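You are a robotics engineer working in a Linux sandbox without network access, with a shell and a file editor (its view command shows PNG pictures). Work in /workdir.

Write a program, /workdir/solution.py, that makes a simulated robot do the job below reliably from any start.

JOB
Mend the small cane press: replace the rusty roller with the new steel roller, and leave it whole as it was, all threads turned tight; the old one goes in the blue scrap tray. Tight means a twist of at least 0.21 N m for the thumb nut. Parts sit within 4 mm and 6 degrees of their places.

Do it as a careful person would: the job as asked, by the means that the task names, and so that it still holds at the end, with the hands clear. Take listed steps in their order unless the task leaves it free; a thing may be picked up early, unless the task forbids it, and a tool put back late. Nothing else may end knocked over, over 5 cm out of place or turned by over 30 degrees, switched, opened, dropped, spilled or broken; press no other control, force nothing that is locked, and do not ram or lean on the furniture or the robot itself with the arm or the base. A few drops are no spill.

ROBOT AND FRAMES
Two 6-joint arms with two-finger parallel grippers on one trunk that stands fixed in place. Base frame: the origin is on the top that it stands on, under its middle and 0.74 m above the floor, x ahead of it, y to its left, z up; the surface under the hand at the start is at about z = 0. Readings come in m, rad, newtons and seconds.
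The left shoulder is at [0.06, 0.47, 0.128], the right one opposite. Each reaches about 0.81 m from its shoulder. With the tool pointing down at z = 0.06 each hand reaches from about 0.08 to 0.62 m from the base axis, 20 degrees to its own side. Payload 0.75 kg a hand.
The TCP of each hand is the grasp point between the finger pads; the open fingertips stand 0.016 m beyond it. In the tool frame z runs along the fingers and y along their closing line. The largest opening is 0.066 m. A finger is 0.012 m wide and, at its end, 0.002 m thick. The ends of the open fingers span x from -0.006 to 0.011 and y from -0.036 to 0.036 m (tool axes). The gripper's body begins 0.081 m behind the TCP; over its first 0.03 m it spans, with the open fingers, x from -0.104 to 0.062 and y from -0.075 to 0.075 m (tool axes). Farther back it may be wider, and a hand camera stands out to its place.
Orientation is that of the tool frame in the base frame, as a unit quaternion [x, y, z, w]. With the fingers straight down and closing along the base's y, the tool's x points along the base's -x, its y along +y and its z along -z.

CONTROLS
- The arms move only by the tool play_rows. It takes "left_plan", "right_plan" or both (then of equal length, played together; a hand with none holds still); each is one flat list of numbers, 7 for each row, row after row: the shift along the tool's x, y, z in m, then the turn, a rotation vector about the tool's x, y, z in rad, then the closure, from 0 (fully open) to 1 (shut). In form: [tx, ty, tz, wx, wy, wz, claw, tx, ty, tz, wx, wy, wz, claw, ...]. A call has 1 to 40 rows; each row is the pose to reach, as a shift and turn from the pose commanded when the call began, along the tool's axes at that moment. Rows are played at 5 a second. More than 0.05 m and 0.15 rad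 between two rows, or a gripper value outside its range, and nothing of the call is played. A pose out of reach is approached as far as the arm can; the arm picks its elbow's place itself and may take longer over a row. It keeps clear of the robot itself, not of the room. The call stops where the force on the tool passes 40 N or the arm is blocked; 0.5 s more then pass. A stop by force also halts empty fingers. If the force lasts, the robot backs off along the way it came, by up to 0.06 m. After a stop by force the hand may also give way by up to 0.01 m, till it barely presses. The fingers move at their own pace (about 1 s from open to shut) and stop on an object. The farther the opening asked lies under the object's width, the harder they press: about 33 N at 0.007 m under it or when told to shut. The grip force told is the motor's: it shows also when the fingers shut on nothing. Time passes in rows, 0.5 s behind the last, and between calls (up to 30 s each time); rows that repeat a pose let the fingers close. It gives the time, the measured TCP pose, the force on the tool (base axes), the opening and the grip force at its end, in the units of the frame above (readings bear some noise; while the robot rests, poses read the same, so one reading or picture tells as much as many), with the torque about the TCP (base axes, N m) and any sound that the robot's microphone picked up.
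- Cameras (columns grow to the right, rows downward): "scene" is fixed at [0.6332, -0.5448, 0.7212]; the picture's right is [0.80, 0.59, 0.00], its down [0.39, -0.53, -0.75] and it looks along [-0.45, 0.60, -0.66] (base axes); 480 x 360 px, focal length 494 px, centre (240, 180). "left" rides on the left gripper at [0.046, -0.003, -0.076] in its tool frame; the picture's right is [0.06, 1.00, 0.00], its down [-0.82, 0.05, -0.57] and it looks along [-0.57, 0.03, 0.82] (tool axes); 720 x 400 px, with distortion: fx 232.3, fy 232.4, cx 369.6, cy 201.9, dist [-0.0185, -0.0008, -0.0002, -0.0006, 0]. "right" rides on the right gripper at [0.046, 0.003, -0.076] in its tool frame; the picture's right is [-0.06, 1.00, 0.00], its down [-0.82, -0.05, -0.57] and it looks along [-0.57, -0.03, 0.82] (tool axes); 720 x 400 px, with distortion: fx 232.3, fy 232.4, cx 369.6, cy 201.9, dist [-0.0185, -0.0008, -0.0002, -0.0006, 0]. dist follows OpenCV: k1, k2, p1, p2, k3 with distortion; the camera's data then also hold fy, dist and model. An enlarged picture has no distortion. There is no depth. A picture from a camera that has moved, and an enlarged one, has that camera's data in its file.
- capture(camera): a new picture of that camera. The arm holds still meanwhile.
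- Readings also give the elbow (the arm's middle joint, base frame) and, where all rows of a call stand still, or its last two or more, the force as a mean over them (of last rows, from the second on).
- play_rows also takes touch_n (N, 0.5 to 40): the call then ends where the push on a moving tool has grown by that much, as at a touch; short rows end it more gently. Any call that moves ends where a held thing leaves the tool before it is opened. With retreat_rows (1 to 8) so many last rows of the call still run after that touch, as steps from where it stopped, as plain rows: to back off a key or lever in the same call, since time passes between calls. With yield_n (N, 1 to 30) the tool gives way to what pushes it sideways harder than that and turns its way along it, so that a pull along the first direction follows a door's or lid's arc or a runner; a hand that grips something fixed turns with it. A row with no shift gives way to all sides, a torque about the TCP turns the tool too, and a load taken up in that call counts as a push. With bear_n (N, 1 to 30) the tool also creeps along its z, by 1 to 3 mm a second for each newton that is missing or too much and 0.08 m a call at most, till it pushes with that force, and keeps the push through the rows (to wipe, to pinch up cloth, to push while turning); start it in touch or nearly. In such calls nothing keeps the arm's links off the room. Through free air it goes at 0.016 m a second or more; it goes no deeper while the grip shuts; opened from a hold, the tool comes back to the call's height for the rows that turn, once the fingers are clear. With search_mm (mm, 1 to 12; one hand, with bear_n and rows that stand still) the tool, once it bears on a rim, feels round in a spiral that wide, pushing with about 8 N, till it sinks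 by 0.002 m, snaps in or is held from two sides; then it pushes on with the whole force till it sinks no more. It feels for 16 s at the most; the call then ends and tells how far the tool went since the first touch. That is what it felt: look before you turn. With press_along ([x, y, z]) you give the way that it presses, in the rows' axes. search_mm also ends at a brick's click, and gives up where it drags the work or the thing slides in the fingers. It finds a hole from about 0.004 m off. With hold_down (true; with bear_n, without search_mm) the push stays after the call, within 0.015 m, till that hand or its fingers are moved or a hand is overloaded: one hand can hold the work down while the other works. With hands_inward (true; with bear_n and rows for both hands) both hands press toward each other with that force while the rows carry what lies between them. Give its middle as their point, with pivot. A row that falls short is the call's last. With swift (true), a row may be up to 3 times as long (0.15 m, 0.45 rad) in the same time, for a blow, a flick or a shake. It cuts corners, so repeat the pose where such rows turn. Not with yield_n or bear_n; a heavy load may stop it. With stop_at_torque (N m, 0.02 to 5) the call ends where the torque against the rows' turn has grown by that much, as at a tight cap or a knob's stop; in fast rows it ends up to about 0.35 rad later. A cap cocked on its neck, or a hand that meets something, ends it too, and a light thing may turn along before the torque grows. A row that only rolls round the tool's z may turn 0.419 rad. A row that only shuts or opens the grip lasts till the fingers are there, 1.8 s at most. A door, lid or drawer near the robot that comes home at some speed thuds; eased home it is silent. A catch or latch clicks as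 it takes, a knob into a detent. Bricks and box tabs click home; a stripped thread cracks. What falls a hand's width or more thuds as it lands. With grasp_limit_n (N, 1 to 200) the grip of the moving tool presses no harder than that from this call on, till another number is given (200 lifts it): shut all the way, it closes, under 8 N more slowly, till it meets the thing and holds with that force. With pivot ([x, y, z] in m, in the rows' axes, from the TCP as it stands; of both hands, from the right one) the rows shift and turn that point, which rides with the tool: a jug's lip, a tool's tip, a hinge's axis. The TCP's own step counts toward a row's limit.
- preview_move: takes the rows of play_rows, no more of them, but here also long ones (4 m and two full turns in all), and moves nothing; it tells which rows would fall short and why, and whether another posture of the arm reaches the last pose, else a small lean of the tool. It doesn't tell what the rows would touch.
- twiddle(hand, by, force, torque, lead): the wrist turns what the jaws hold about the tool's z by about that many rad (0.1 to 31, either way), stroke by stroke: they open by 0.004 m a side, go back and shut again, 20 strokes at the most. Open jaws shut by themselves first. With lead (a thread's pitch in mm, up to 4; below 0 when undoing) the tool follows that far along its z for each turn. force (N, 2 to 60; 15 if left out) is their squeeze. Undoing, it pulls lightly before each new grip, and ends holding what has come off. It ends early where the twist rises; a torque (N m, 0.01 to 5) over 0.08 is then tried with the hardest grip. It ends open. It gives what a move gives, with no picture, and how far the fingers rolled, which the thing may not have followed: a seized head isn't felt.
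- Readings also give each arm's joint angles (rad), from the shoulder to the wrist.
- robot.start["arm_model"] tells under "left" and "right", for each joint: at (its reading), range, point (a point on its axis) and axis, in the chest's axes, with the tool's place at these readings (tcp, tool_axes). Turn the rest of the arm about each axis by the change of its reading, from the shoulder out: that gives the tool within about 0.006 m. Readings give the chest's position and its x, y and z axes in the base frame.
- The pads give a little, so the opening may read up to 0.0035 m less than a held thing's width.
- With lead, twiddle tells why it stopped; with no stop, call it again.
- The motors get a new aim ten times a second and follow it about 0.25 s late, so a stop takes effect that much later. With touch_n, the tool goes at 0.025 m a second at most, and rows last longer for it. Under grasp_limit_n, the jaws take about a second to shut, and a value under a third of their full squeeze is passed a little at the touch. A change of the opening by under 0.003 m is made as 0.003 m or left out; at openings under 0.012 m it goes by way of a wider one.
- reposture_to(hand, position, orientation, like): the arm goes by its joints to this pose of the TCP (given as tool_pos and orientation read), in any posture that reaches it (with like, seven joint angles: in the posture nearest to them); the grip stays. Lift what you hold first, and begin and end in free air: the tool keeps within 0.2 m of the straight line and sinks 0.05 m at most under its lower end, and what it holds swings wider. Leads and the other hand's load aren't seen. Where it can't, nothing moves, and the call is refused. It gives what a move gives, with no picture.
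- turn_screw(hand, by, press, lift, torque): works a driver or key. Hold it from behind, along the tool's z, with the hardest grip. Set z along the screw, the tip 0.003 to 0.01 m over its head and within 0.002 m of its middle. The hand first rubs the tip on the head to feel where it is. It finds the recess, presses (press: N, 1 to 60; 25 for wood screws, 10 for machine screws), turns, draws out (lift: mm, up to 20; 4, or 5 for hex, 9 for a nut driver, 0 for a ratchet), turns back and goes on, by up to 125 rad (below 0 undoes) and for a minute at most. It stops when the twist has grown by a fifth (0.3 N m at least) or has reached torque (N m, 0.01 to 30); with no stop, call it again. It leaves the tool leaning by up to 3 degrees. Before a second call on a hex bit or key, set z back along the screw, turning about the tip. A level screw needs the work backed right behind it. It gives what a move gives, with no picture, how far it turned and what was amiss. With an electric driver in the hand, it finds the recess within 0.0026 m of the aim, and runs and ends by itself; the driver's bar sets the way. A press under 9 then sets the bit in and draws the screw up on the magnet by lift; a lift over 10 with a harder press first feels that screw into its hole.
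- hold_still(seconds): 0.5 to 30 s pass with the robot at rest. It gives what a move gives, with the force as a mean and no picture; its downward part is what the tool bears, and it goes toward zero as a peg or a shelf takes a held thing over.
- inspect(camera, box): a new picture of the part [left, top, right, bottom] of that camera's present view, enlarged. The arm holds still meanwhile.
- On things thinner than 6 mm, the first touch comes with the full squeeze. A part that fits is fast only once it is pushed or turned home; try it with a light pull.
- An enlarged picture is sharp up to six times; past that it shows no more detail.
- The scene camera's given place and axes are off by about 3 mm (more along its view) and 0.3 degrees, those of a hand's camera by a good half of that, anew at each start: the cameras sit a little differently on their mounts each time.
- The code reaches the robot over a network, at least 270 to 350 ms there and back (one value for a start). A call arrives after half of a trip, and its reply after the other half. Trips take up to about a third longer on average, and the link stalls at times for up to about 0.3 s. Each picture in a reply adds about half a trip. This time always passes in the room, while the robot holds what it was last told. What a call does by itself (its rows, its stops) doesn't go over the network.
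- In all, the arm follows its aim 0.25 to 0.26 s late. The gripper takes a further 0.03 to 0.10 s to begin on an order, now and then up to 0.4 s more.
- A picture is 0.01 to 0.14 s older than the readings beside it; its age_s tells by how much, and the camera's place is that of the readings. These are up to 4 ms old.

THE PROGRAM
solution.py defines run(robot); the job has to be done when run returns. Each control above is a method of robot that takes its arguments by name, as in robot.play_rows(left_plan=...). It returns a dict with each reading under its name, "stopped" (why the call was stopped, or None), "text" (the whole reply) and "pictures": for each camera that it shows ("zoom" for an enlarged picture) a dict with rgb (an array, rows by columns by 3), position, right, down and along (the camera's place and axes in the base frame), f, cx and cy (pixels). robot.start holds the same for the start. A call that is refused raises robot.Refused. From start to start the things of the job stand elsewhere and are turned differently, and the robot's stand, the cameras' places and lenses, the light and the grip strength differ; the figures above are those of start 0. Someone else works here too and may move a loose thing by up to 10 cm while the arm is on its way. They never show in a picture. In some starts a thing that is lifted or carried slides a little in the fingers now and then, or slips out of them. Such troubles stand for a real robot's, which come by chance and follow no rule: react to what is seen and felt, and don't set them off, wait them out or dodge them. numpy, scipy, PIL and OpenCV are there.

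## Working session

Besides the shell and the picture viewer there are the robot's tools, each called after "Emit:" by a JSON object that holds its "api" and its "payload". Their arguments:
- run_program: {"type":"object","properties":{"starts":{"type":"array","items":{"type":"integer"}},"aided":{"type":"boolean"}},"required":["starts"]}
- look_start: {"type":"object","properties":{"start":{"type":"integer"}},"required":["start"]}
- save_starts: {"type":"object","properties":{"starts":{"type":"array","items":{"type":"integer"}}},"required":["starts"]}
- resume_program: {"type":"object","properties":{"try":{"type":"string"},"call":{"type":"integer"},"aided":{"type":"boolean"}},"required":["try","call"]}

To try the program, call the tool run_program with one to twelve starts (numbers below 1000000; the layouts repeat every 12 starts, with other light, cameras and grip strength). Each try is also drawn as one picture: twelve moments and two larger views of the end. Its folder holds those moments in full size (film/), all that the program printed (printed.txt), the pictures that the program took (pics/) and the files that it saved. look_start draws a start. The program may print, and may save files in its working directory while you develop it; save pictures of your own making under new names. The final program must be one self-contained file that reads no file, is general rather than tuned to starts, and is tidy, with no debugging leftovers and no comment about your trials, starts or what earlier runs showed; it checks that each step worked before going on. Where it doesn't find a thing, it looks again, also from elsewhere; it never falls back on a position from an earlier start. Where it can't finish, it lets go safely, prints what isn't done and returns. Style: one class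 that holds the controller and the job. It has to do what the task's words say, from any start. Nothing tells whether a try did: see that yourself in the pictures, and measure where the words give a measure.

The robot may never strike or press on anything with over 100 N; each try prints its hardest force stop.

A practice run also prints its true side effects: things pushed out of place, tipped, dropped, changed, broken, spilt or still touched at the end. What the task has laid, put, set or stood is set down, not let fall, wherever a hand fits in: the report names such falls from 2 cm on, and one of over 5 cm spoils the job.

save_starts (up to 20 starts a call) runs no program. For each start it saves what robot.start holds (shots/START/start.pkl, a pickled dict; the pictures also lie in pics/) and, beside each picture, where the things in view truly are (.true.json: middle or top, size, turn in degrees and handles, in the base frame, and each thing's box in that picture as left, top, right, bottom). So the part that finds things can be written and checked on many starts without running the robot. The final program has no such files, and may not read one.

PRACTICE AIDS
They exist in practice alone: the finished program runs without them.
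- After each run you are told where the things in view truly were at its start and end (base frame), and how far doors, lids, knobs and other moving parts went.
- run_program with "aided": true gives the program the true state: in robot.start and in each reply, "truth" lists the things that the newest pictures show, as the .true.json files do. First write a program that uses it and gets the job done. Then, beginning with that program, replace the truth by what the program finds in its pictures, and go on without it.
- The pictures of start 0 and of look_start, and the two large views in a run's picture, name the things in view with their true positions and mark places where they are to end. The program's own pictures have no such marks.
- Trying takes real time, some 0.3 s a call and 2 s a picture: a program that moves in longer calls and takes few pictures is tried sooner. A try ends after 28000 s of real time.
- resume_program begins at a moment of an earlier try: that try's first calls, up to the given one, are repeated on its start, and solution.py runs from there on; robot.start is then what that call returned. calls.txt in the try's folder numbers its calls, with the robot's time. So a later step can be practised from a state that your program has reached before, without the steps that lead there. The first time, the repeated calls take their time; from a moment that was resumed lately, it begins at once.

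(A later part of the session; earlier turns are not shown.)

```bash
cd /workdir/dev && cat a_core.py b_models.py d_arm.py
```

```text
"""Mend the cane press: swap the rusty roller for the new one and close the press again."""
from contextlib import suppress
from types import SimpleNamespace as Record

import cv2
import numpy as np
from scipy.spatial import ConvexHull
from scipy.spatial.transform import Rotation

MM, DEG = 1e-3, np.pi / 180


# ---------------------------------------------------------------- poses (4 x 4) and twists (shift, rotation vector)

def frame(position=(0, 0, 0), axes=None):
    pose = np.eye(4)
    pose[:3, 3] = position
    if axes is not None:
        pose[:3, :3] = axes
    return pose


def turn(axis, angle):
    return frame(axes=Rotation.from_euler(axis, angle).as_matrix())


def shift(x=0.0, y=0.0, z=0.0):
    return frame((x, y, z))


def at(x, y, z):
    """A shift given in mm."""
    return frame(np.array([x, y, z]) * MM)


def inverse(pose):
    return frame(-pose[:3, :3].T @ pose[:3, 3], pose[:3, :3].T)


def apply(pose, points):
    return np.asarray(points) @ pose[:3, :3].T + pose[:3, 3]


def widened(points, margin):
    return np.vstack([points + (x, y, 0) for x in (-margin, margin) for y in (-margin, margin)])


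def from_twist(twist):
    return frame(twist[:3], Rotation.from_rotvec(twist[3:]).as_matrix())


def to_twist(pose):
    return np.r_[pose[:3, 3], Rotation.from_matrix(pose[:3, :3]).as_rotvec()]


def heading(pose):
    return np.arctan2(pose[1, 0], pose[0, 0])


def adjoint(pose):
    axes = pose[:3, :3]
    return np.block([[axes, np.cross(pose[:3, 3], axes.T).T], [np.zeros((3, 3)), axes]])


def spread(pose, millimetres, degrees):
    """Covariance of a pose that is unsure by so much along and about its own axes, alike or axis by axis."""
    root = adjoint(pose) * np.r_[np.ones(3) * millimetres * MM, np.ones(3) * degrees * DEG]
    return root @ root.T


def carry(pose, covariance):
    return adjoint(pose) @ covariance @ adjoint(pose).T


# ---------------------------------------------------------------- shapes, as unions of convex solids given in mm

GREEN, DARK, BLUE, RUST, WOOD, STEEL, BRASS, PLAIN = range(8)


def box(x0, x1, y0, y1, z0, z1, radius=0):
    bevel = ((1, 0.414, 0.414), (0.414, 1, 0.414), (0.414, 0.414, 1)) if radius else ((0, 0, 0),)
    return np.array([(x + sx * radius * (a - 1), y + sy * radius * (b - 1), z + sz * radius * (c - 1))
                     for x, sx in ((x0, -1), (x1, 1)) for y, sy in ((y0, -1), (y1, 1))
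                     for z, sz in ((z0, -1), (z1, 1)) for a, b, c in bevel], float)


def rod(axis, centre, radius, start, end, sides=20):
    angle = np.arange(sides) * 2 * np.pi / sides
    ring = np.c_[np.cos(angle), np.sin(angle)] * radius * 2 / (1 + np.cos(np.pi / sides)) + centre
    return np.vstack([np.insert(ring, axis, a, 1) for a in (start, end)])


def slab(outline_xz, y0, y1):
    return np.array([(x, y, z) for x, z in outline_xz for y in (y0, y1)], float)


def moved(solids, pose):
    return [(apply(pose, points * MM) / MM, paint, weight) for points, paint, weight in solids]


def shape(solids):
    """Planes and edges of (points, paint, weight of its edges) solids; one of weight 0 only hides."""
    planes, edges, normals, owner, corners = [], [], [], [], []
    for index, (points, _, _) in enumerate(solids):
        hull = ConvexHull(np.asarray(points) * MM)
        faces, first = hull.equations, sum(map(len, corners))
        planes.append(faces[np.unique(np.round(faces, 5) + 0.0, axis=0, return_index=True)[1]])
        for i, (triangle, neighbours) in enumerate(zip(hull.simplices, hull.neighbors)):
            for corner, j in enumerate(neighbours):
                if j > i and faces[i, :3] @ faces[j, :3] < 0.9999:
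                    edges.append(np.delete(triangle, corner) + first)
                    normals.append((faces[i, :3], faces[j, :3]))
                    owner.append(index)
        corners.append(hull.points)
    normals = np.array(normals)
    return Record(planes=np.vstack(planes), starts=np.cumsum([0] + [len(p) for p in planes[:-1]]), solids=corners,
                  corners=np.vstack(corners), edges=np.array(edges), normals=normals, owner=np.array(owner),
                  sharp=(normals[:, 0] * normals[:, 1]).sum(1) < 0.66, paint=np.array([s[1] for s in solids]),
                  weight=np.array([s[2] for s in solids], float))


def clearance(body, pose, points):
    """A low estimate of how far the nearest of some points lies outside a shape."""
    heights = apply(inverse(pose), points) @ body.planes[:, :3].T + body.planes[:, 3]
    return np.maximum.reduceat(heights, body.starts, 1).min()


def press_solids():
    """The frame of the press: z up from the table, y along the rollers toward the hand wheel."""
    solids = [(box(-60, 60, -85, 115, 0, 12, 2), GREEN, 1), (box(47.6, 49.6, -51.4, 51.4, 13, 35.4), PLAIN, 1),
              (box(-49.6, 47.6, -51.4, 51.4, 12, 35.3), PLAIN, 0), (rod(1, (-34, 55), 30, 94, 104, 12), GREEN, 0),
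              (rod(1, (-34, 55), 9, 60, 100, 8), STEEL, 0), (rod(1, (-20, 72), 8, 100, 136, 8), DARK, 0),
              (box(-12, 12, -107, -85, 0, 3), GREEN, 1), (box(-12, 12, 115, 137, 0, 3), GREEN, 1),
              (rod(2, (0, -97), 4.5, 3, 6, 12), STEEL, 1), (rod(2, (0, 127), 4.5, 3, 6, 12), STEEL, 1)]
    cheeks = ([(6.4, 60), (41.3, 60), (36, 114), (6.4, 114)],
              [(8.4, 114), (36, 114), (36, 142), (11.4, 142), (8.4, 137)])
    for side in (1, -1):
        faces = (52 * side, 64 * side)
        solids += [(slab([(-46, 12), (46, 12), (41.3, 60), (-41.3, 60)], *faces), GREEN, 1)]
        for s in (1, -1):
            solids += [(slab(np.multiply(cheek, (s, 1)), *faces), GREEN, 1) for cheek in cheeks]
        stud = (-24 * side, 58 * side)
        solids += [(np.vstack([rod(2, stud, 3.9, 142, 166.7, 12), rod(2, stud, 2.9, 166.7, 167.7, 12)]), STEEL, 1)]
    return solids


def roller_solids(journal, paint, gear_paint):
    barrel = np.vstack([rod(1, (0, 0), 22.35, -48, 48, 24), rod(1, (0, 0), 20.4, -50, 50, 24)])
    return [(barrel, paint, 1), (rod(1, (0, 0), journal, -70.2, 68.3, 16), paint, 1),
            (rod(1, (0, 0), 24.2, 68.3, 78.3), gear_paint, 0.3)]


def bridge_solids():
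    """The origin is the middle of the plate's upper face."""
    tongue = [(-5.4, -25.3), (5.4, -25.3), (7.7, -19), (-7.7, -19), (7.7, -8), (-7.7, -8)]
    return [(box(-36, 36, -72, 72, -8, 0), GREEN, 1), (box(-7.8, 7.8, -17.8, 17.8, -3, 26, 2.9), GREEN, 1),
            (slab(tongue, 52, 64), PLAIN, 1), (slab(tongue, -64, -52), PLAIN, 1),
            (rod(2, (24, -58), 4.9, -1, 0.05, 16), PLAIN, 1), (rod(2, (-24, 58), 4.9, -1, 0.05, 16), PLAIN, 1)]


def nut_solids():
    """The origin is the middle of the hub's foot."""
    lobes = [np.array([(15.5 * np.cos(a), 15.5 * np.sin(a), z) for lobe in range(first, 360, 60)
                       for a in (lobe + np.array([-2.2, 2.2])) * DEG for z in (9.6, 24)]) for first in (0, 30)]
    return [(six, DARK, 0.7) for six in lobes] + [(rod(2, (0, 0), 8, 0, 9.6), BRASS, 0.5),
                                                  (rod(2, (0, 0), 4.4, -0.05, 24.05), PLAIN, 1)]


def rest_solids():
    """The origin is under its middle; x points to the notch of the new roller."""
    solids = [(box(-105, 105, -70.3, 66.3, 0, 5.4), WOOD, 1)]
    for rail in ((53.3, 63), (-63, -53.3)):
        solids += [(box(-100, 100, *rail, 5.4, 29.8), WOOD, 1)]
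        solids += [(box(notch + 9 * s, notch + 20 * s, *rail, 29.8, 40.8), WOOD, 1)
                   for notch in (-78, 0, 78) for s in (1, -1)]
    return solids


def tray_solids():
    arc = np.linspace(0, np.pi / 2, 4)
    return [(np.array([(sx * (55 - inset + 10 * np.cos(a)), sy * (90 - inset + 10 * np.sin(a)), z)
                       for inset, z in ((4, 0), (0, 35)) for sx in (1, -1) for sy in (1, -1) for a in arc]), BLUE, 1)]


def trunk_solids():
    """The robot's pole and the feet of its arms."""
    solids = [(rod(2, (0, 0), 50, 0, 90, 12), PLAIN, 0), (rod(2, (0, 0), 20, 0, 600, 8), PLAIN, 0)]
    return solids + [(rod(2, (60, y), radius, 0, top, 12), DARK, 0)
                     for y in (-470, 470) for radius, top in ((105, 12), (60, 160))]


def finger_solids(gap):
    """The two fingers in the tool's frame."""
    wedge = ((14.8, (-1.9, 8.1), (0, 1.6)), (-35, (-20, 17.7), (5, 24.7)))
    root = ((-35, (-23, 24), (5, 26)), (-62, (-31, 28), (5, 28)))
    return [(np.array([(x, side * (gap / MM / 2 + y), z) for z, xs, ys in part for x in xs for y in ys]), DARK, weight)
            for side in (1, -1) for part, weight in ((wedge, 1), (root, 0))]


def palm_solids():
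    """The gripper's body in the tool's frame: rail, camera housing, camera and wrist."""
    return [(box(*size), DARK, 0) for size in ((-33, 33, -75, 75, -111, -70), (-104, -30, -22, 22, -145, -81),
                                               (33, 62, -9, 9, -95, -74), (-35, 35, -35, 35, -220, -111))]


def hand_points(gap):
    """Points all over the hand, for checking that it has room."""
    shares = np.linspace(0, 1, 7)[:, None, None, None]
    return np.vstack([np.unique((shares * points + (1 - shares) * points[:, None]).reshape(-1, 3).round(), axis=0)
                      for points, _, _ in finger_solids(gap) + palm_solids()[:3]]) * MM


def fixture(solids, paint, symmetry, pose=None):
    return Record(kind="fixture", solids=solids, paint=paint, symmetry=symmetry,
                  base="table", pose=pose, lies=[np.eye(4)])


def roller(journal, paint, gear_paint, height, notch, ahead, leeway):
    return Record(kind="roller", solids=roller_solids(journal, paint, gear_paint), paint=paint, symmetry=1, weight=3.0,
                  base="press", pose=at(0, 0, height), seat=at(0, -0.7, height), entry=(164 - height) * MM,
                  grip=(0, ahead, 1), width=41.8 * MM, play=((3, 0.08, 3.5), (0.1, 2.5, 0.12)), leeway=leeway,
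                  shelf="rest", notch=at(notch, 0, 30 + journal), lies=[at(0, 0, 23.5) @ turn("x", 1.4 * DEG)])


def bridge():
    return Record(kind="bridge", solids=bridge_solids(), paint=GREEN, symmetry=2, weight=1.0,
                  base="press", pose=at(0, 0, 150), seat=at(0, 0, 150), entry=27 * MM,
                  grip=(0, 0, 19), width=15.4 * MM, play=((3, 0.3, 3.5), (0.4, 2.5, 0.5)), leeway=(8, 8),
                  shelf="table", lies=[at(0, 0, 25.3), at(0, 0, 24.7) @ turn("y", 29.5 * DEG)])


def nut(x, y):
    """A toppled nut is righted by way of its lies, each of which the hand can turn into the one before."""
    toppled = ((0, 0), (6, 48), (15.5, 90), (25.4, 120), (24, 180))
    return Record(kind="nut", solids=nut_solids(), paint=DARK, symmetry=12, weight=0.3,
                  base="press", pose=at(x, y, 150), seat=at(x, y, 150), entry=19 * MM,
                  grip=(0, 0, 23), width=29.5 * MM, play=((3, 0.3, 3.5), (1, 3, 9)), leeway=(3, 4),
                  shelf="table", lies=[at(0, 0, z) @ turn("x", tip * DEG) for z, tip in toppled], tight=True)


def catalogue():
    """All things, each with the base that it is on and its pose there; the lies are the ways it can rest on the table.

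    A part's seat is its pose in the press, its entry how far above that it may first touch, and its shelf where it
    waits meanwhile. Its play is how it can shift and turn in the fingers, and its leeway how far it may have done so
    and still be fitted, both in mm and degrees."""
    things = {"press": fixture(press_solids(), GREEN, 1), "tray": fixture(tray_solids(), BLUE, 2),
              "rest": fixture(rest_solids(), WOOD, 1), "trunk": fixture(trunk_solids(), DARK, 1, np.eye(4)),
              "rusty roller": roller(6, RUST, RUST, 66, -78, 1, (4, 4)),
              "new roller": roller(6, STEEL, STEEL, 66, 78, 6, (4, 4)),
              "top roller": roller(8, DARK, PLAIN, 116, 0, 6, (8, 8)), "bridge": bridge(),
              "front nut": nut(24, -58), "back nut": nut(-24, 58)}
    things["new roller"].base, things["new roller"].pose = "rest", things["new roller"].notch
    for thing in things.values():
        thing.shape, thing.lost, thing.measured = shape(thing.solids), False, True
        thing.unpainted = shape([(points, PLAIN, weight) for points, _, weight in thing.solids])
    return things

# ---------------------------------------------------------------- the arms

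HANDS, SIDE = ("left", "right"), {"left": 1, "right": -1}
JOINTS = [0, 1, 3, 4, 5, 6]
OPENING, CRUISE, ROLL, STEEPEST = 0.066, 0.235, 2.85, 34 * DEG
DEAD_BAND = np.array([2.3, 17, 4.5, 1.7, 2.3, 2.2]) * 1e-3
JOINT_STEP = np.array([0.08, 0.045, 0.07, 0.1, 0.08, 0.14])


def hand_pose(position, facing, lean=0.0):
    """Fingers down with the camera looking toward facing; a lean makes it look more steeply down."""
    return frame(position) @ turn("z", facing) @ frame(axes=np.diag([-1.0, 1, -1])) @ turn("y", lean)


def facing_of(pose):
    return np.arctan2(-pose[1, 0], -pose[0, 0])


def slant(pose):
    """By how much the tool leans."""
    return np.arccos(np.clip(-pose[2, 2], -1, 1))


def wrap(angle):
    return (angle + np.pi) % (2 * np.pi) - np.pi


def at_height(pose, height):
    return shift(z=height - pose[2, 3]) @ pose


def between(a, b, share):
    return a @ from_twist(to_twist(inverse(a) @ b) * share)


def make_arm(start, hand):
    model = start["arm_model"][hand]
    chest = frame(start["chest position"], np.array(start["chest axes"]).T)
    axes = np.array(model["axis"])[JOINTS] @ chest[:3, :3].T
    tool = chest @ frame(model["tcp"], Rotation.from_matrix(np.array(model["tool_axes"]).T).as_matrix())
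    arm = Record(at=np.array(model["at"])[JOINTS], points=apply(chest, np.array(model["point"])[JOINTS]), tool=tool,
                 axes=axes / np.linalg.norm(axes, axis=1)[:, None], limits=np.array(model["range"])[JOINTS],
                 slack=np.zeros(6), claw=0.0, seen=None, mounts=[], calibrated=False)
    size = error_basis(arm, arm.at, np.eye(4), 0).shape[1]
    arm.errors, arm.doubt = np.zeros(size), np.eye(size)
    return arm


def chain(arm, angles):
    """Pose of the tool, pose of each joint, and the twist that each joint gives for one rad."""
    pose, joints, twists = np.eye(4), [], []
    turns = Rotation.from_rotvec(arm.axes * (angles - arm.at)[:, None]).as_matrix()
    for point, axis, turned in zip(arm.points, arm.axes, turns):
        joints.append(pose @ frame(point))
        twists.append(np.r_[np.cross(joints[-1][:3, 3], pose[:3, :3] @ axis), pose[:3, :3] @ axis])
        pose = pose @ frame(point - turned @ point, turned)
    return pose @ arm.tool, joints, np.array(twists).T


def solve_joints(arm, pose, angles):
    """Joint angles near the given ones that reach a pose, and whether they do so within their ranges."""
    for _ in range(30):
        tool, _, twists = chain(arm, angles)
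        miss, rows = to_twist(inverse(tool) @ pose), adjoint(inverse(tool)) @ twists
        if np.abs(miss).max() < 2e-5:
            return angles, bool(((angles > arm.limits[:, 0] + 0.04) & (angles < arm.limits[:, 1] - 0.04)).all())
        step = np.linalg.solve(rows.T @ rows + 1e-5 * np.eye(6), rows.T @ miss)
        angles = angles + step / max(1, np.abs(step).max() / 0.5)
    return angles, False


def error_basis(arm, angles, mount, load):
    """How each unknown fault of the arm, at one standard deviation, twists the hand's camera in its own frame."""
    tool, joints, twists = chain(arm, angles)
    sag = twists.T @ np.r_[0, 0, -load, np.cross(tool[:3, 3], (0, 0, -load))]
    columns = [np.diag([0.012, 0.012, 0.002, 0.002, 0.002, 0.02]), twists * [0.02, 0.01, 0.01, 0.03, 0.03, 0.03],
               twists * sag * 0.005] + [adjoint(joint) * np.repeat((0.0007, 0.003), 3) for joint in joints]
    return np.hstack([adjoint(inverse(tool @ mount)) @ np.hstack(columns), np.diag(np.repeat((0.0017, 0.003), 3))])


def level(place, lie=np.eye(4), height=None):
    """The nearest pose in which a thing has its lie on a level top, at a given height or else at its own."""
    ground = place @ inverse(lie)
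    return shift(*ground[:2, 3], ground[2, 3] if height is None else height) @ turn("z", heading(ground)) @ lie


def other_hand(hand):
    return HANDS[hand == "left"]
```

```bash
cd /workdir/dev && cat e_ctl.py
```

```text
# ---------------------------------------------------------------- the controller and the job

STEPS = (("left", "back nut", "table"), ("right", "front nut", "table"), ("right", "bridge", "table"),
         ("right", "top roller", "rest"), ("left", "rusty roller", "tray"), ("right", "new roller", "press"),
         ("right", "top roller", "press"), ("right", "bridge", "press"), ("right", "front nut", "press"),
         ("left", "back nut", "press"))
PARKING = (("right", "bridge", 115, 0), ("right", "front nut", 105, -130), ("left", "back nut", 105, 130))  # mm
NUT_OPENING, PITCH, THREAD = 0.046, 1.25 * MM, 7.5 * MM
TIGHT, TIGHTEN_TO = 0.3, 0.38  # N m as read, of which about 0.05 is friction in the wrist
BEARING, STICKING = 14.0, 22.0  # N as read
BLOCKS = 29  # mm from one block of the rest to the next
PAD = 6 * MM  # from the middle of the pads to the TCP
LEANS = (0, -12, 12, -24, 24, -48, 48, -66, 66, -90, 90, -150, 150)  # degrees of a grip against a part's axis


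class Failure(Exception):
    """The job cannot go on."""


class Setback(Failure):
    """A step has not worked out this time; it is given up when the same has happened so often."""
    limit = 8


class Bump(Setback):
    """A move has been stopped."""
    limit = 4


class PressMender:
    def __init__(self, robot):
        self.robot, self.start, self.reading = robot, robot.start, robot.start
        self.arms = {hand: make_arm(robot.start, hand) for hand in HANDS}
        self.things, self.palm, self.steps = catalogue(), shape(palm_solids()), list(STEPS)
        self.parking, self.bare, self.working = {}, None, HANDS[0]
        self.gains = {camera: white_balance(picture) for camera, picture in robot.start["pictures"].items()}
        self.scene_camera = camera_pose(robot.start["pictures"]["scene"])
        for hand, arm in self.arms.items():
            arm.mounts.append(to_twist(inverse(self.read_tool(hand)) @ camera_pose(robot.start["pictures"][hand])))
            arm.to_tool = inverse(self.mount(hand))

    # ------------------------------------------------------------ readings and where the hands truly are

    def call(self, control, **arguments):
        try:
            self.reading = {**self.reading, **getattr(self.robot, control)(**arguments)}
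        except self.robot.Refused as refusal:
            raise Setback(f"{control} was refused: {refusal}") from refusal
        return self.reading

    def read_tool(self, hand):
        axes = Rotation.from_quat(self.reading[hand + "_orientation"]).as_matrix()
        return frame(self.reading[hand + "_tool_pos"], axes)

    def gap(self, hand):
        return self.reading[hand + "_finger_gap"]

    def mount(self, hand):
        return from_twist(np.mean(self.arms[hand].mounts, 0))

    def read_camera(self, hand):
        """A picture taken since the last move tells the pose more finely than the joints do."""
        arm = self.arms[hand]
        return self.read_tool(hand) @ self.mount(hand) if arm.seen is None else arm.seen

    def joints(self, hand):
        angles = np.array(self.reading[hand + "_joint angles"])[JOINTS]
        return solve_joints(self.arms[hand], self.read_camera(hand) @ inverse(self.mount(hand)), angles)[0]

    def basis(self, hand, angles):
        load = sum(thing.weight for thing in self.things.values() if thing.base == hand)
        return error_basis(self.arms[hand], angles, self.mount(hand), load)

    def camera(self, hand):
        return self.read_camera(hand) @ from_twist(self.basis(hand, self.joints(hand)) @ self.arms[hand].errors)

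    def camera_doubt(self, hand):
        basis = self.basis(hand, self.joints(hand))
        return basis @ self.arms[hand].doubt @ basis.T + spread(np.eye(4), 0.4, 0.1)

    def tool(self, hand):
        return self.camera(hand) @ self.arms[hand].to_tool

    def wrist(self, hand):
        """How far the last joint has rolled about the tool's z."""
        arm = self.arms[hand]
        return self.joints(hand)[-1] * np.sign(arm.axes[-1] @ arm.tool[:3, 2])

    def bearing(self, hand, pose):
        """The way from the shoulder to a place, which is where the hand faces there with its wrist unrolled."""
        return np.arctan2(*(pose[:3, 3] - self.arms[hand].points[0])[1::-1])

    def aim(self, hand, pose, angles):
        """Joint angles at which the tool truly has a pose, and whether it is within reach."""
        arm, mount = self.arms[hand], self.mount(hand)
        for _ in range(2):
            error = from_twist(self.basis(hand, angles) @ arm.errors)
            angles, reached = solve_joints(arm, pose @ inverse(mount @ error @ arm.to_tool), angles)
        return angles, reached

    def eased(self, hand, pose):
        """The pose, with the hand leaning toward the shoulder as far as the arm needs for keeping its elbow bent."""
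        arm, bearing = self.arms[hand], self.bearing(hand, pose)
        wrist, axis = apply(inverse(arm.tool), arm.points[4]), np.array([np.sin(bearing), -np.cos(bearing), 0])
        stretch = np.interp(pose[2, 3], (0.19, CRUISE), (0.593, 0.58))
        for lean in np.arange(0, 30, 0.25) * DEG:
            leaning = frame(pose[:3, 3], Rotation.from_rotvec(axis * lean).as_matrix() @ pose[:3, :3])
            if np.linalg.norm(apply(leaning, wrist) - arm.points[1]) < stretch:
                break
        return leaning

    def posture(self, hand, pose, angles):
        """Joint angles for a pose, or for a more upright one where the wrist cannot lean that far."""
        upright = hand_pose(pose[:3, 3], facing_of(pose))
        for share in np.linspace(0, 1, 11):
            aimed, reached = self.aim(hand, self.eased(hand, between(pose, upright, share)), angles)
            if reached:
                return aimed
        raise Setback(f"the {hand} hand cannot reach {pose[:3, 3].round(3)}")

    def reaches(self, hand, pose):
        arm, bearing = self.arms[hand], self.bearing(hand, pose)
        wrist = wrap(bearing - facing_of(pose)) * np.sign(arm.axes[-1] @ arm.tool[:3, 2])
        angles = np.r_[bearing * arm.axes[0, 2], arm.at[1:5], wrist]
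        return np.allclose(self.eased(hand, pose), pose) and self.aim(hand, pose, angles)[1]

    # ------------------------------------------------------------ where the things are

    def place(self, name):
        """Pose of a thing or of a hand's tool; None for a thing that is not found."""
        if name == "table" or name in HANDS:
            return self.tool(name) if name in HANDS else np.eye(4)
        thing = self.things[name]
        base = self.place(thing.base)
        return None if base is None or thing.pose is None else base @ thing.pose

    def note(self, name, base, place):
        self.things[name].base, self.things[name].pose = base, inverse(self.place(base)) @ place

    def riders(self, base):
        return [name for name, thing in self.things.items() if thing.base == base]

    def taken(self, name, place):
        """Whether another thing of the same kind is known to be at a place."""
        alike = [self.place(other) for other, thing in self.things.items()
                 if other != name and thing.kind == self.things[name].kind and not thing.lost]
        return any(pose is not None and np.linalg.norm((pose - place)[:3, 3]) < 0.02 for pose in alike)

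    def body(self, name):
        """A thing's shape together with all that sits in it."""
        riders = [self.things[rider] for rider in self.riders(name)]
        solids = [solid for rider in riders for solid in moved(rider.solids, rider.pose)]
        return shape(self.things[name].solids + solids) if solids else self.things[name].shape

    def surroundings(self, *left_out):
        """Shapes and poses of all known things but some and what sits in these."""
        known = [(thing.shape, self.place(name)) for name, thing in self.things.items()
                 if name not in left_out and thing.base not in left_out and not thing.lost]
        return [(body, place) for body, place in known if place is not None]

    # ------------------------------------------------------------ moving

    def send(self, hand, commands, touching=False, **options):
        """Plays joint angles as rows, and keeps account of how far the command then leads each joint."""
        arm, start = self.arms[hand], self.joints(hand)
        origin = inverse(chain(arm, start + arm.slack)[0])
        rows = [[*to_twist(origin @ chain(arm, angles)[0]), arm.claw] for angles in commands]
        reply = self.call("play_rows", **{hand + "_plan": np.ravel(rows).tolist()}, **options)
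        arm.seen = None
        ended = self.joints(hand)
        arm.slack = commands[-1] - ended
        if reply["stopped"] or "out of reach" in reply["text"]:
            arm.slack = np.zeros(6)
        elif not touching:
            trust = np.interp(np.abs(ended - start), (0.002, 0.004, 0.05), (0, 0.4, 1))
            usual = np.sign(commands[-1] - commands[-min(len(commands), 6)] + (ended - start) * 0.01) * DEAD_BAND
            arm.slack += trust * (usual - arm.slack)
        return reply

    def play(self, hand, poses, hold=1, **options):
        """Takes the tool through true poses, no joint too fast and each led by its dead band the way that it goes."""
        arm, commands = self.arms[hand], []
        angles = turning = self.joints(hand)
        slack = np.clip(arm.slack, -DEAD_BAND - 0.004, DEAD_BAND + 0.004)
        for pose in poses:
            before, angles = angles, self.posture(hand, pose, angles)
            going = np.abs(angles - turning) > 0.0012
            slack = np.where(going, np.sign(angles - turning) * DEAD_BAND, slack)
            turning = np.where(going, angles, turning)
            count = int(np.abs((angles - before) / JOINT_STEP).max()) + 1
            commands += list(np.linspace(before, angles, count + 1)[1:] + slack)
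        commands = np.array(commands + commands[-1:] * hold)
        for part in np.array_split(commands, (len(commands) + 39) // 40):
            reply = self.send(hand, part, **options)
            if reply["stopped"] and any(self.slipped(hand, name) for name in self.riders(hand)):
                raise Setback(f"a part has slipped out of the {hand} hand")
            if reply["stopped"]:
                raise Bump(f"the {hand} hand was stopped on its way")

    def move(self, hand, pose, pace=0.025, **options):
        """A straight move of pace metres a row at most."""
        start = self.tool(hand)
        distance, angle = np.linalg.norm(to_twist(inverse(start) @ pose).reshape(2, 3), axis=1)
        count = int(np.ceil(max(distance / pace, angle / min(4.4 * pace, 0.11), 1)))
        self.play(hand, [between(start, pose, (k + 1) / count) for k in range(count)], **options)

    def rise(self, hand, height=CRUISE):
        tool = self.tool(hand)
        if tool[2, 3] < height - 0.012:
            self.move(hand, at_height(tool, height), 0.015)

    def travel(self, hand, pose):
        """Goes over everything to a high pose, turning the way that keeps the wrist within its range."""
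        self.rise(hand)
        start = self.tool(hand)
        facing = self.bearing(hand, start) - self.wrist(hand)
        by = self.bearing(hand, pose) - wrap(self.bearing(hand, pose) - facing_of(pose)) - facing
        if abs(by) > 2.8:
            self.move(hand, hand_pose((start[:3, 3] + pose[:3, 3]) / 2, facing + by / 2))
        self.move(hand, pose)

    def go_home(self, hand):
        home = hand_pose((0.28, 0.55 * SIDE[hand], 0.26), -SIDE[hand] * 90 * DEG)
        if np.linalg.norm((self.tool(hand) - home)[:3, 3]) > 0.04:
            self.travel(hand, home)

    def approach(self, hand, pose):
        """Travels to a pose once the other hand is out of the way."""
        self.go_home(other_hand(hand))
        self.working = hand
        self.travel(hand, pose)

    def hover(self, hand, pose, aside=0.0):
        """Goes high above a pose and a little behind it, where the camera sees it well; aside, it sees past a load."""
        above = at_height(hand_pose(pose[:3, 3], facing_of(pose)), CRUISE)
        choices = [above @ shift(0.04, side * aside) for side in (1, -1)]
        self.approach(hand, min(choices, key=lambda choice: abs(choice[0, 3] - 0.23)))

    def lift(self, hand, pace):
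        """Raises the tool straight up, clear of what it stands between."""
        tool = self.tool(hand)
        self.move(hand, at_height(tool, np.clip(0.21, tool[2, 3], tool[2, 3] + 0.14)), pace)

    def settle(self, hand, pose, within=0.001, height=0.004):
        """Corrects the tool's pose in free air till the friction of the joints leaves it close."""
        for _ in range(6):
            miss = to_twist(inverse(pose) @ self.tool(hand))
            if np.linalg.norm(miss * (1, 1, 0, 0.03, 0.03, 0.06)) < within and abs(miss[2]) < height:
                break
            self.move(hand, pose, 0.01, hold=2)

    def next_lead(self, hand, wanted, lead, low, high):
        """How far the next step's command has to lead the tool against the joints' friction to keep it on its line."""
        return np.clip(lead + 0.5 * (wanted - self.tool(hand))[:3, 3], (-0.0025, -0.0025, low), (0.0025, 0.0025, high))

    def lower(self, hand, pose, beyond=0.0):
        """Lets the tool down step by step to a pose, or beyond, till it bears on something."""
        lead, height = np.zeros(3), self.tool(hand)[2, 3] - pose[2, 3]
        while height > 0.0015 - beyond:
            wanted = shift(z=max(height - 0.005, -beyond - 0.001)) @ pose
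            self.move(hand, shift(*lead) @ wanted, 0.005, touching=True)
            before, height = height, self.tool(hand)[2, 3] - pose[2, 3]
            push, stalled = self.reading[hand + "_wrist_force"][2], before - height < 0.0012
            if push > BEARING or stalled and (push > 0.6 * BEARING or lead[2] < -0.007):
                break
            lead = self.next_lead(hand, wanted, lead, -0.008, 0)

    def relax(self, hand):
        """Takes the push off the arm where it stands."""
        self.send(hand, [self.joints(hand)] * 2, touching=True)

    def set_fingers(self, hand, opening, **options):
        arm = self.arms[hand]
        arm.claw = float(np.clip(1 - opening / OPENING, 0, 1))
        self.send(hand, [self.joints(hand) + arm.slack] * 2, touching=True, **options)

    def roll_to(self, hand, angle, opening, pace=0.41, **options):
        """Sets the fingers, then rolls the wrist alone, as far as one call goes."""
        arm, start, by = self.arms[hand], self.joints(hand), angle - self.wrist(hand)
        arm.claw = float(np.clip(1 - opening / OPENING, 0, 1))
        rows = [[0, 0, 0, 0, 0, rolled, arm.claw] for rolled in np.linspace(0, by, int(abs(by) / pace) + 2)[:40]]
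        reply = self.call("play_rows", **{hand + "_plan": np.ravel(rows).tolist()}, **options)
        arm.seen = None
        arm.slack = np.zeros(6) if reply["stopped"] else np.r_[(arm.slack + start - self.joints(hand))[:5], 0]
        return reply

    # ------------------------------------------------------------ looking

    def look(self, camera, points=None):
        """An enlarged picture of the given points, or else of all in view; its pose is where the camera truly is."""
        lens = make_lens(self.start["pictures"][camera])
        size, pixels = lens.size, np.array([(0, 0), lens.size])
        if points is not None:
            pose = self.camera(camera) if camera in HANDS else self.scene_camera
            pixels = np.clip(project(lens, apply(inverse(pose), points)), 0, size)
        half = size / 2 * np.clip(((np.ptp(pixels, axis=0) + 24) / size).max(), 1 / 6, 0.96)
        middle = np.clip((pixels.min(0) + pixels.max(0)) / 2, half, size - half)
        window = np.r_[middle - half, middle + half].round().astype(int).tolist()
        view = make_view(self.call("inspect", camera=camera, box=window)["pictures"]["zoom"], self.gains[camera])
        view.camera = camera
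        if camera in HANDS:
            arm = self.arms[camera]
            if arm.seen is None:
                arm.mounts.append(to_twist(inverse(self.read_tool(camera)) @ view.pose))
            arm.seen = view.pose
            view.pose, view.doubt = self.camera(camera), self.camera_doubt(camera)
        else:
            view.pose, view.doubt = self.scene_camera @ inverse(lens.pose) @ view.pose, spread(np.eye(4), 2.5, 0.2)
        return view

    def look_at(self, camera, name, margin=0.0):
        return self.look(camera, widened(apply(self.place(name), self.body(name).corners), margin))

    def hiding(self, view, *left_out):
        """What may stand before other things in a picture, as shapes with their poses in the camera's frame."""
        scene = self.surroundings(*left_out)
        scene += [(shape(finger_solids(self.gap(hand))), self.tool(hand)) for hand in HANDS]
        scene += [(self.palm, self.tool(hand)) for hand in HANDS if hand != view.camera]
        return [(body, inverse(view.pose) @ pose) for body, pose in scene]

    def sight(self, view, name, guesses, millimetres, degrees, mirroring=False):
        """The best fit of a thing to a picture near some guesses, which are unsure by so much along the table's axes.

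        A thing that mirrors what is around it is fitted by its edges alone."""
        thing, body, others, fits = self.things[name], self.body(name), self.hiding(view, name, "tray"), []
        to_camera, tries = inverse(view.pose), 2500 if len(guesses) == 1 else 1200
        spin = 9 if thing.kind == "nut" else 0
        for guess in guesses:
            doubt = spread(frame(guess[:3, 3]), millimetres, degrees) + spread(guess, 0, (0, 0, spin))
            doubt = carry(to_camera, doubt) + view.doubt
            found = locate(view, thing.unpainted if mirroring else body, to_camera @ guess, doubt, others, tries)
            if found and not self.taken(name, view.pose @ found.pose):
                found.place, found.paint = view.pose @ found.pose, painted(view, body, found.pose, others)
                found.merit = (found.fit + found.least) * (1 + found.paint)
                fits.append(found)
        best = max(fits, key=lambda found: found.merit, default=None)
        return best if best and best.fit > 0.3 and best.paint > 0.2 and best.length > 100 else None

    def scan(self, view, name, low, high):
        """Seeks a thing anywhere between two corners of the table."""
        thing, body = self.things[name], self.body(name)
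        size = np.ptp(body.corners, axis=0).max()
        step, others = 12 if size > 0.05 else 20, self.surroundings(name, "tray")
        stances = [turn("z", angle * DEG) @ lie for tipped, lie in enumerate(thing.lies)
                   for angle in range(0, 360 if tipped else 360 // thing.symmetry, step)]
        guesses = sweep(view, body, stances, low, high, self.hiding(view, name, "tray"), min(0.011, size / 6))
        free = [guess for guess in guesses if all(clearance(*other, [(*guess[:2, 3], 0.002)]) > 0 for other in others)]
        return self.sight(view, name, free, (8, 8, 1), (0.2, 0.2, step / 2))

    def find_fingers(self, hand):
        """Measures where the camera sits on the hand."""
        arm, body = self.arms[hand], shape(finger_solids(self.gap(hand)))
        tips = np.array([(x, y, z) for x, z in ((12, 20), (-12, -10)) for y in (-42, 42)]) * MM
        view = self.look(hand, apply(self.tool(hand), tips))
        found = locate(view, body, arm.to_tool, spread(np.eye(4), 1.7, 0.17))
        if found is None or found.fit < 0.5:
            raise Setback(f"the fingers of the {hand} hand are not seen")
        arm.to_tool = found.pose

    def check_press(self, hand):
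        """Learns the arm's faults from where the press appears to the hand's camera."""
        arm, view = self.arms[hand], self.look_at(hand, "press")
        guess, doubt = inverse(view.pose) @ self.place("press"), 2 * view.doubt + spread(np.eye(4), 0.7, 0.2)
        found = locate(view, self.body("press"), guess, doubt, self.hiding(view, "press"))
        if found is None or found.fit < 0.5 or found.length < 300:
            return False
        basis, surprise = self.basis(hand, self.joints(hand)), to_twist(guess @ inverse(found.pose))
        noise = found.covariance / 6 + spread(np.eye(4), 0.15, 0.04)
        gain = arm.doubt @ basis.T @ np.linalg.inv(basis @ arm.doubt @ basis.T + noise)
        arm.errors, arm.doubt = arm.errors + gain @ surprise, arm.doubt - gain @ basis @ arm.doubt
        return True
```

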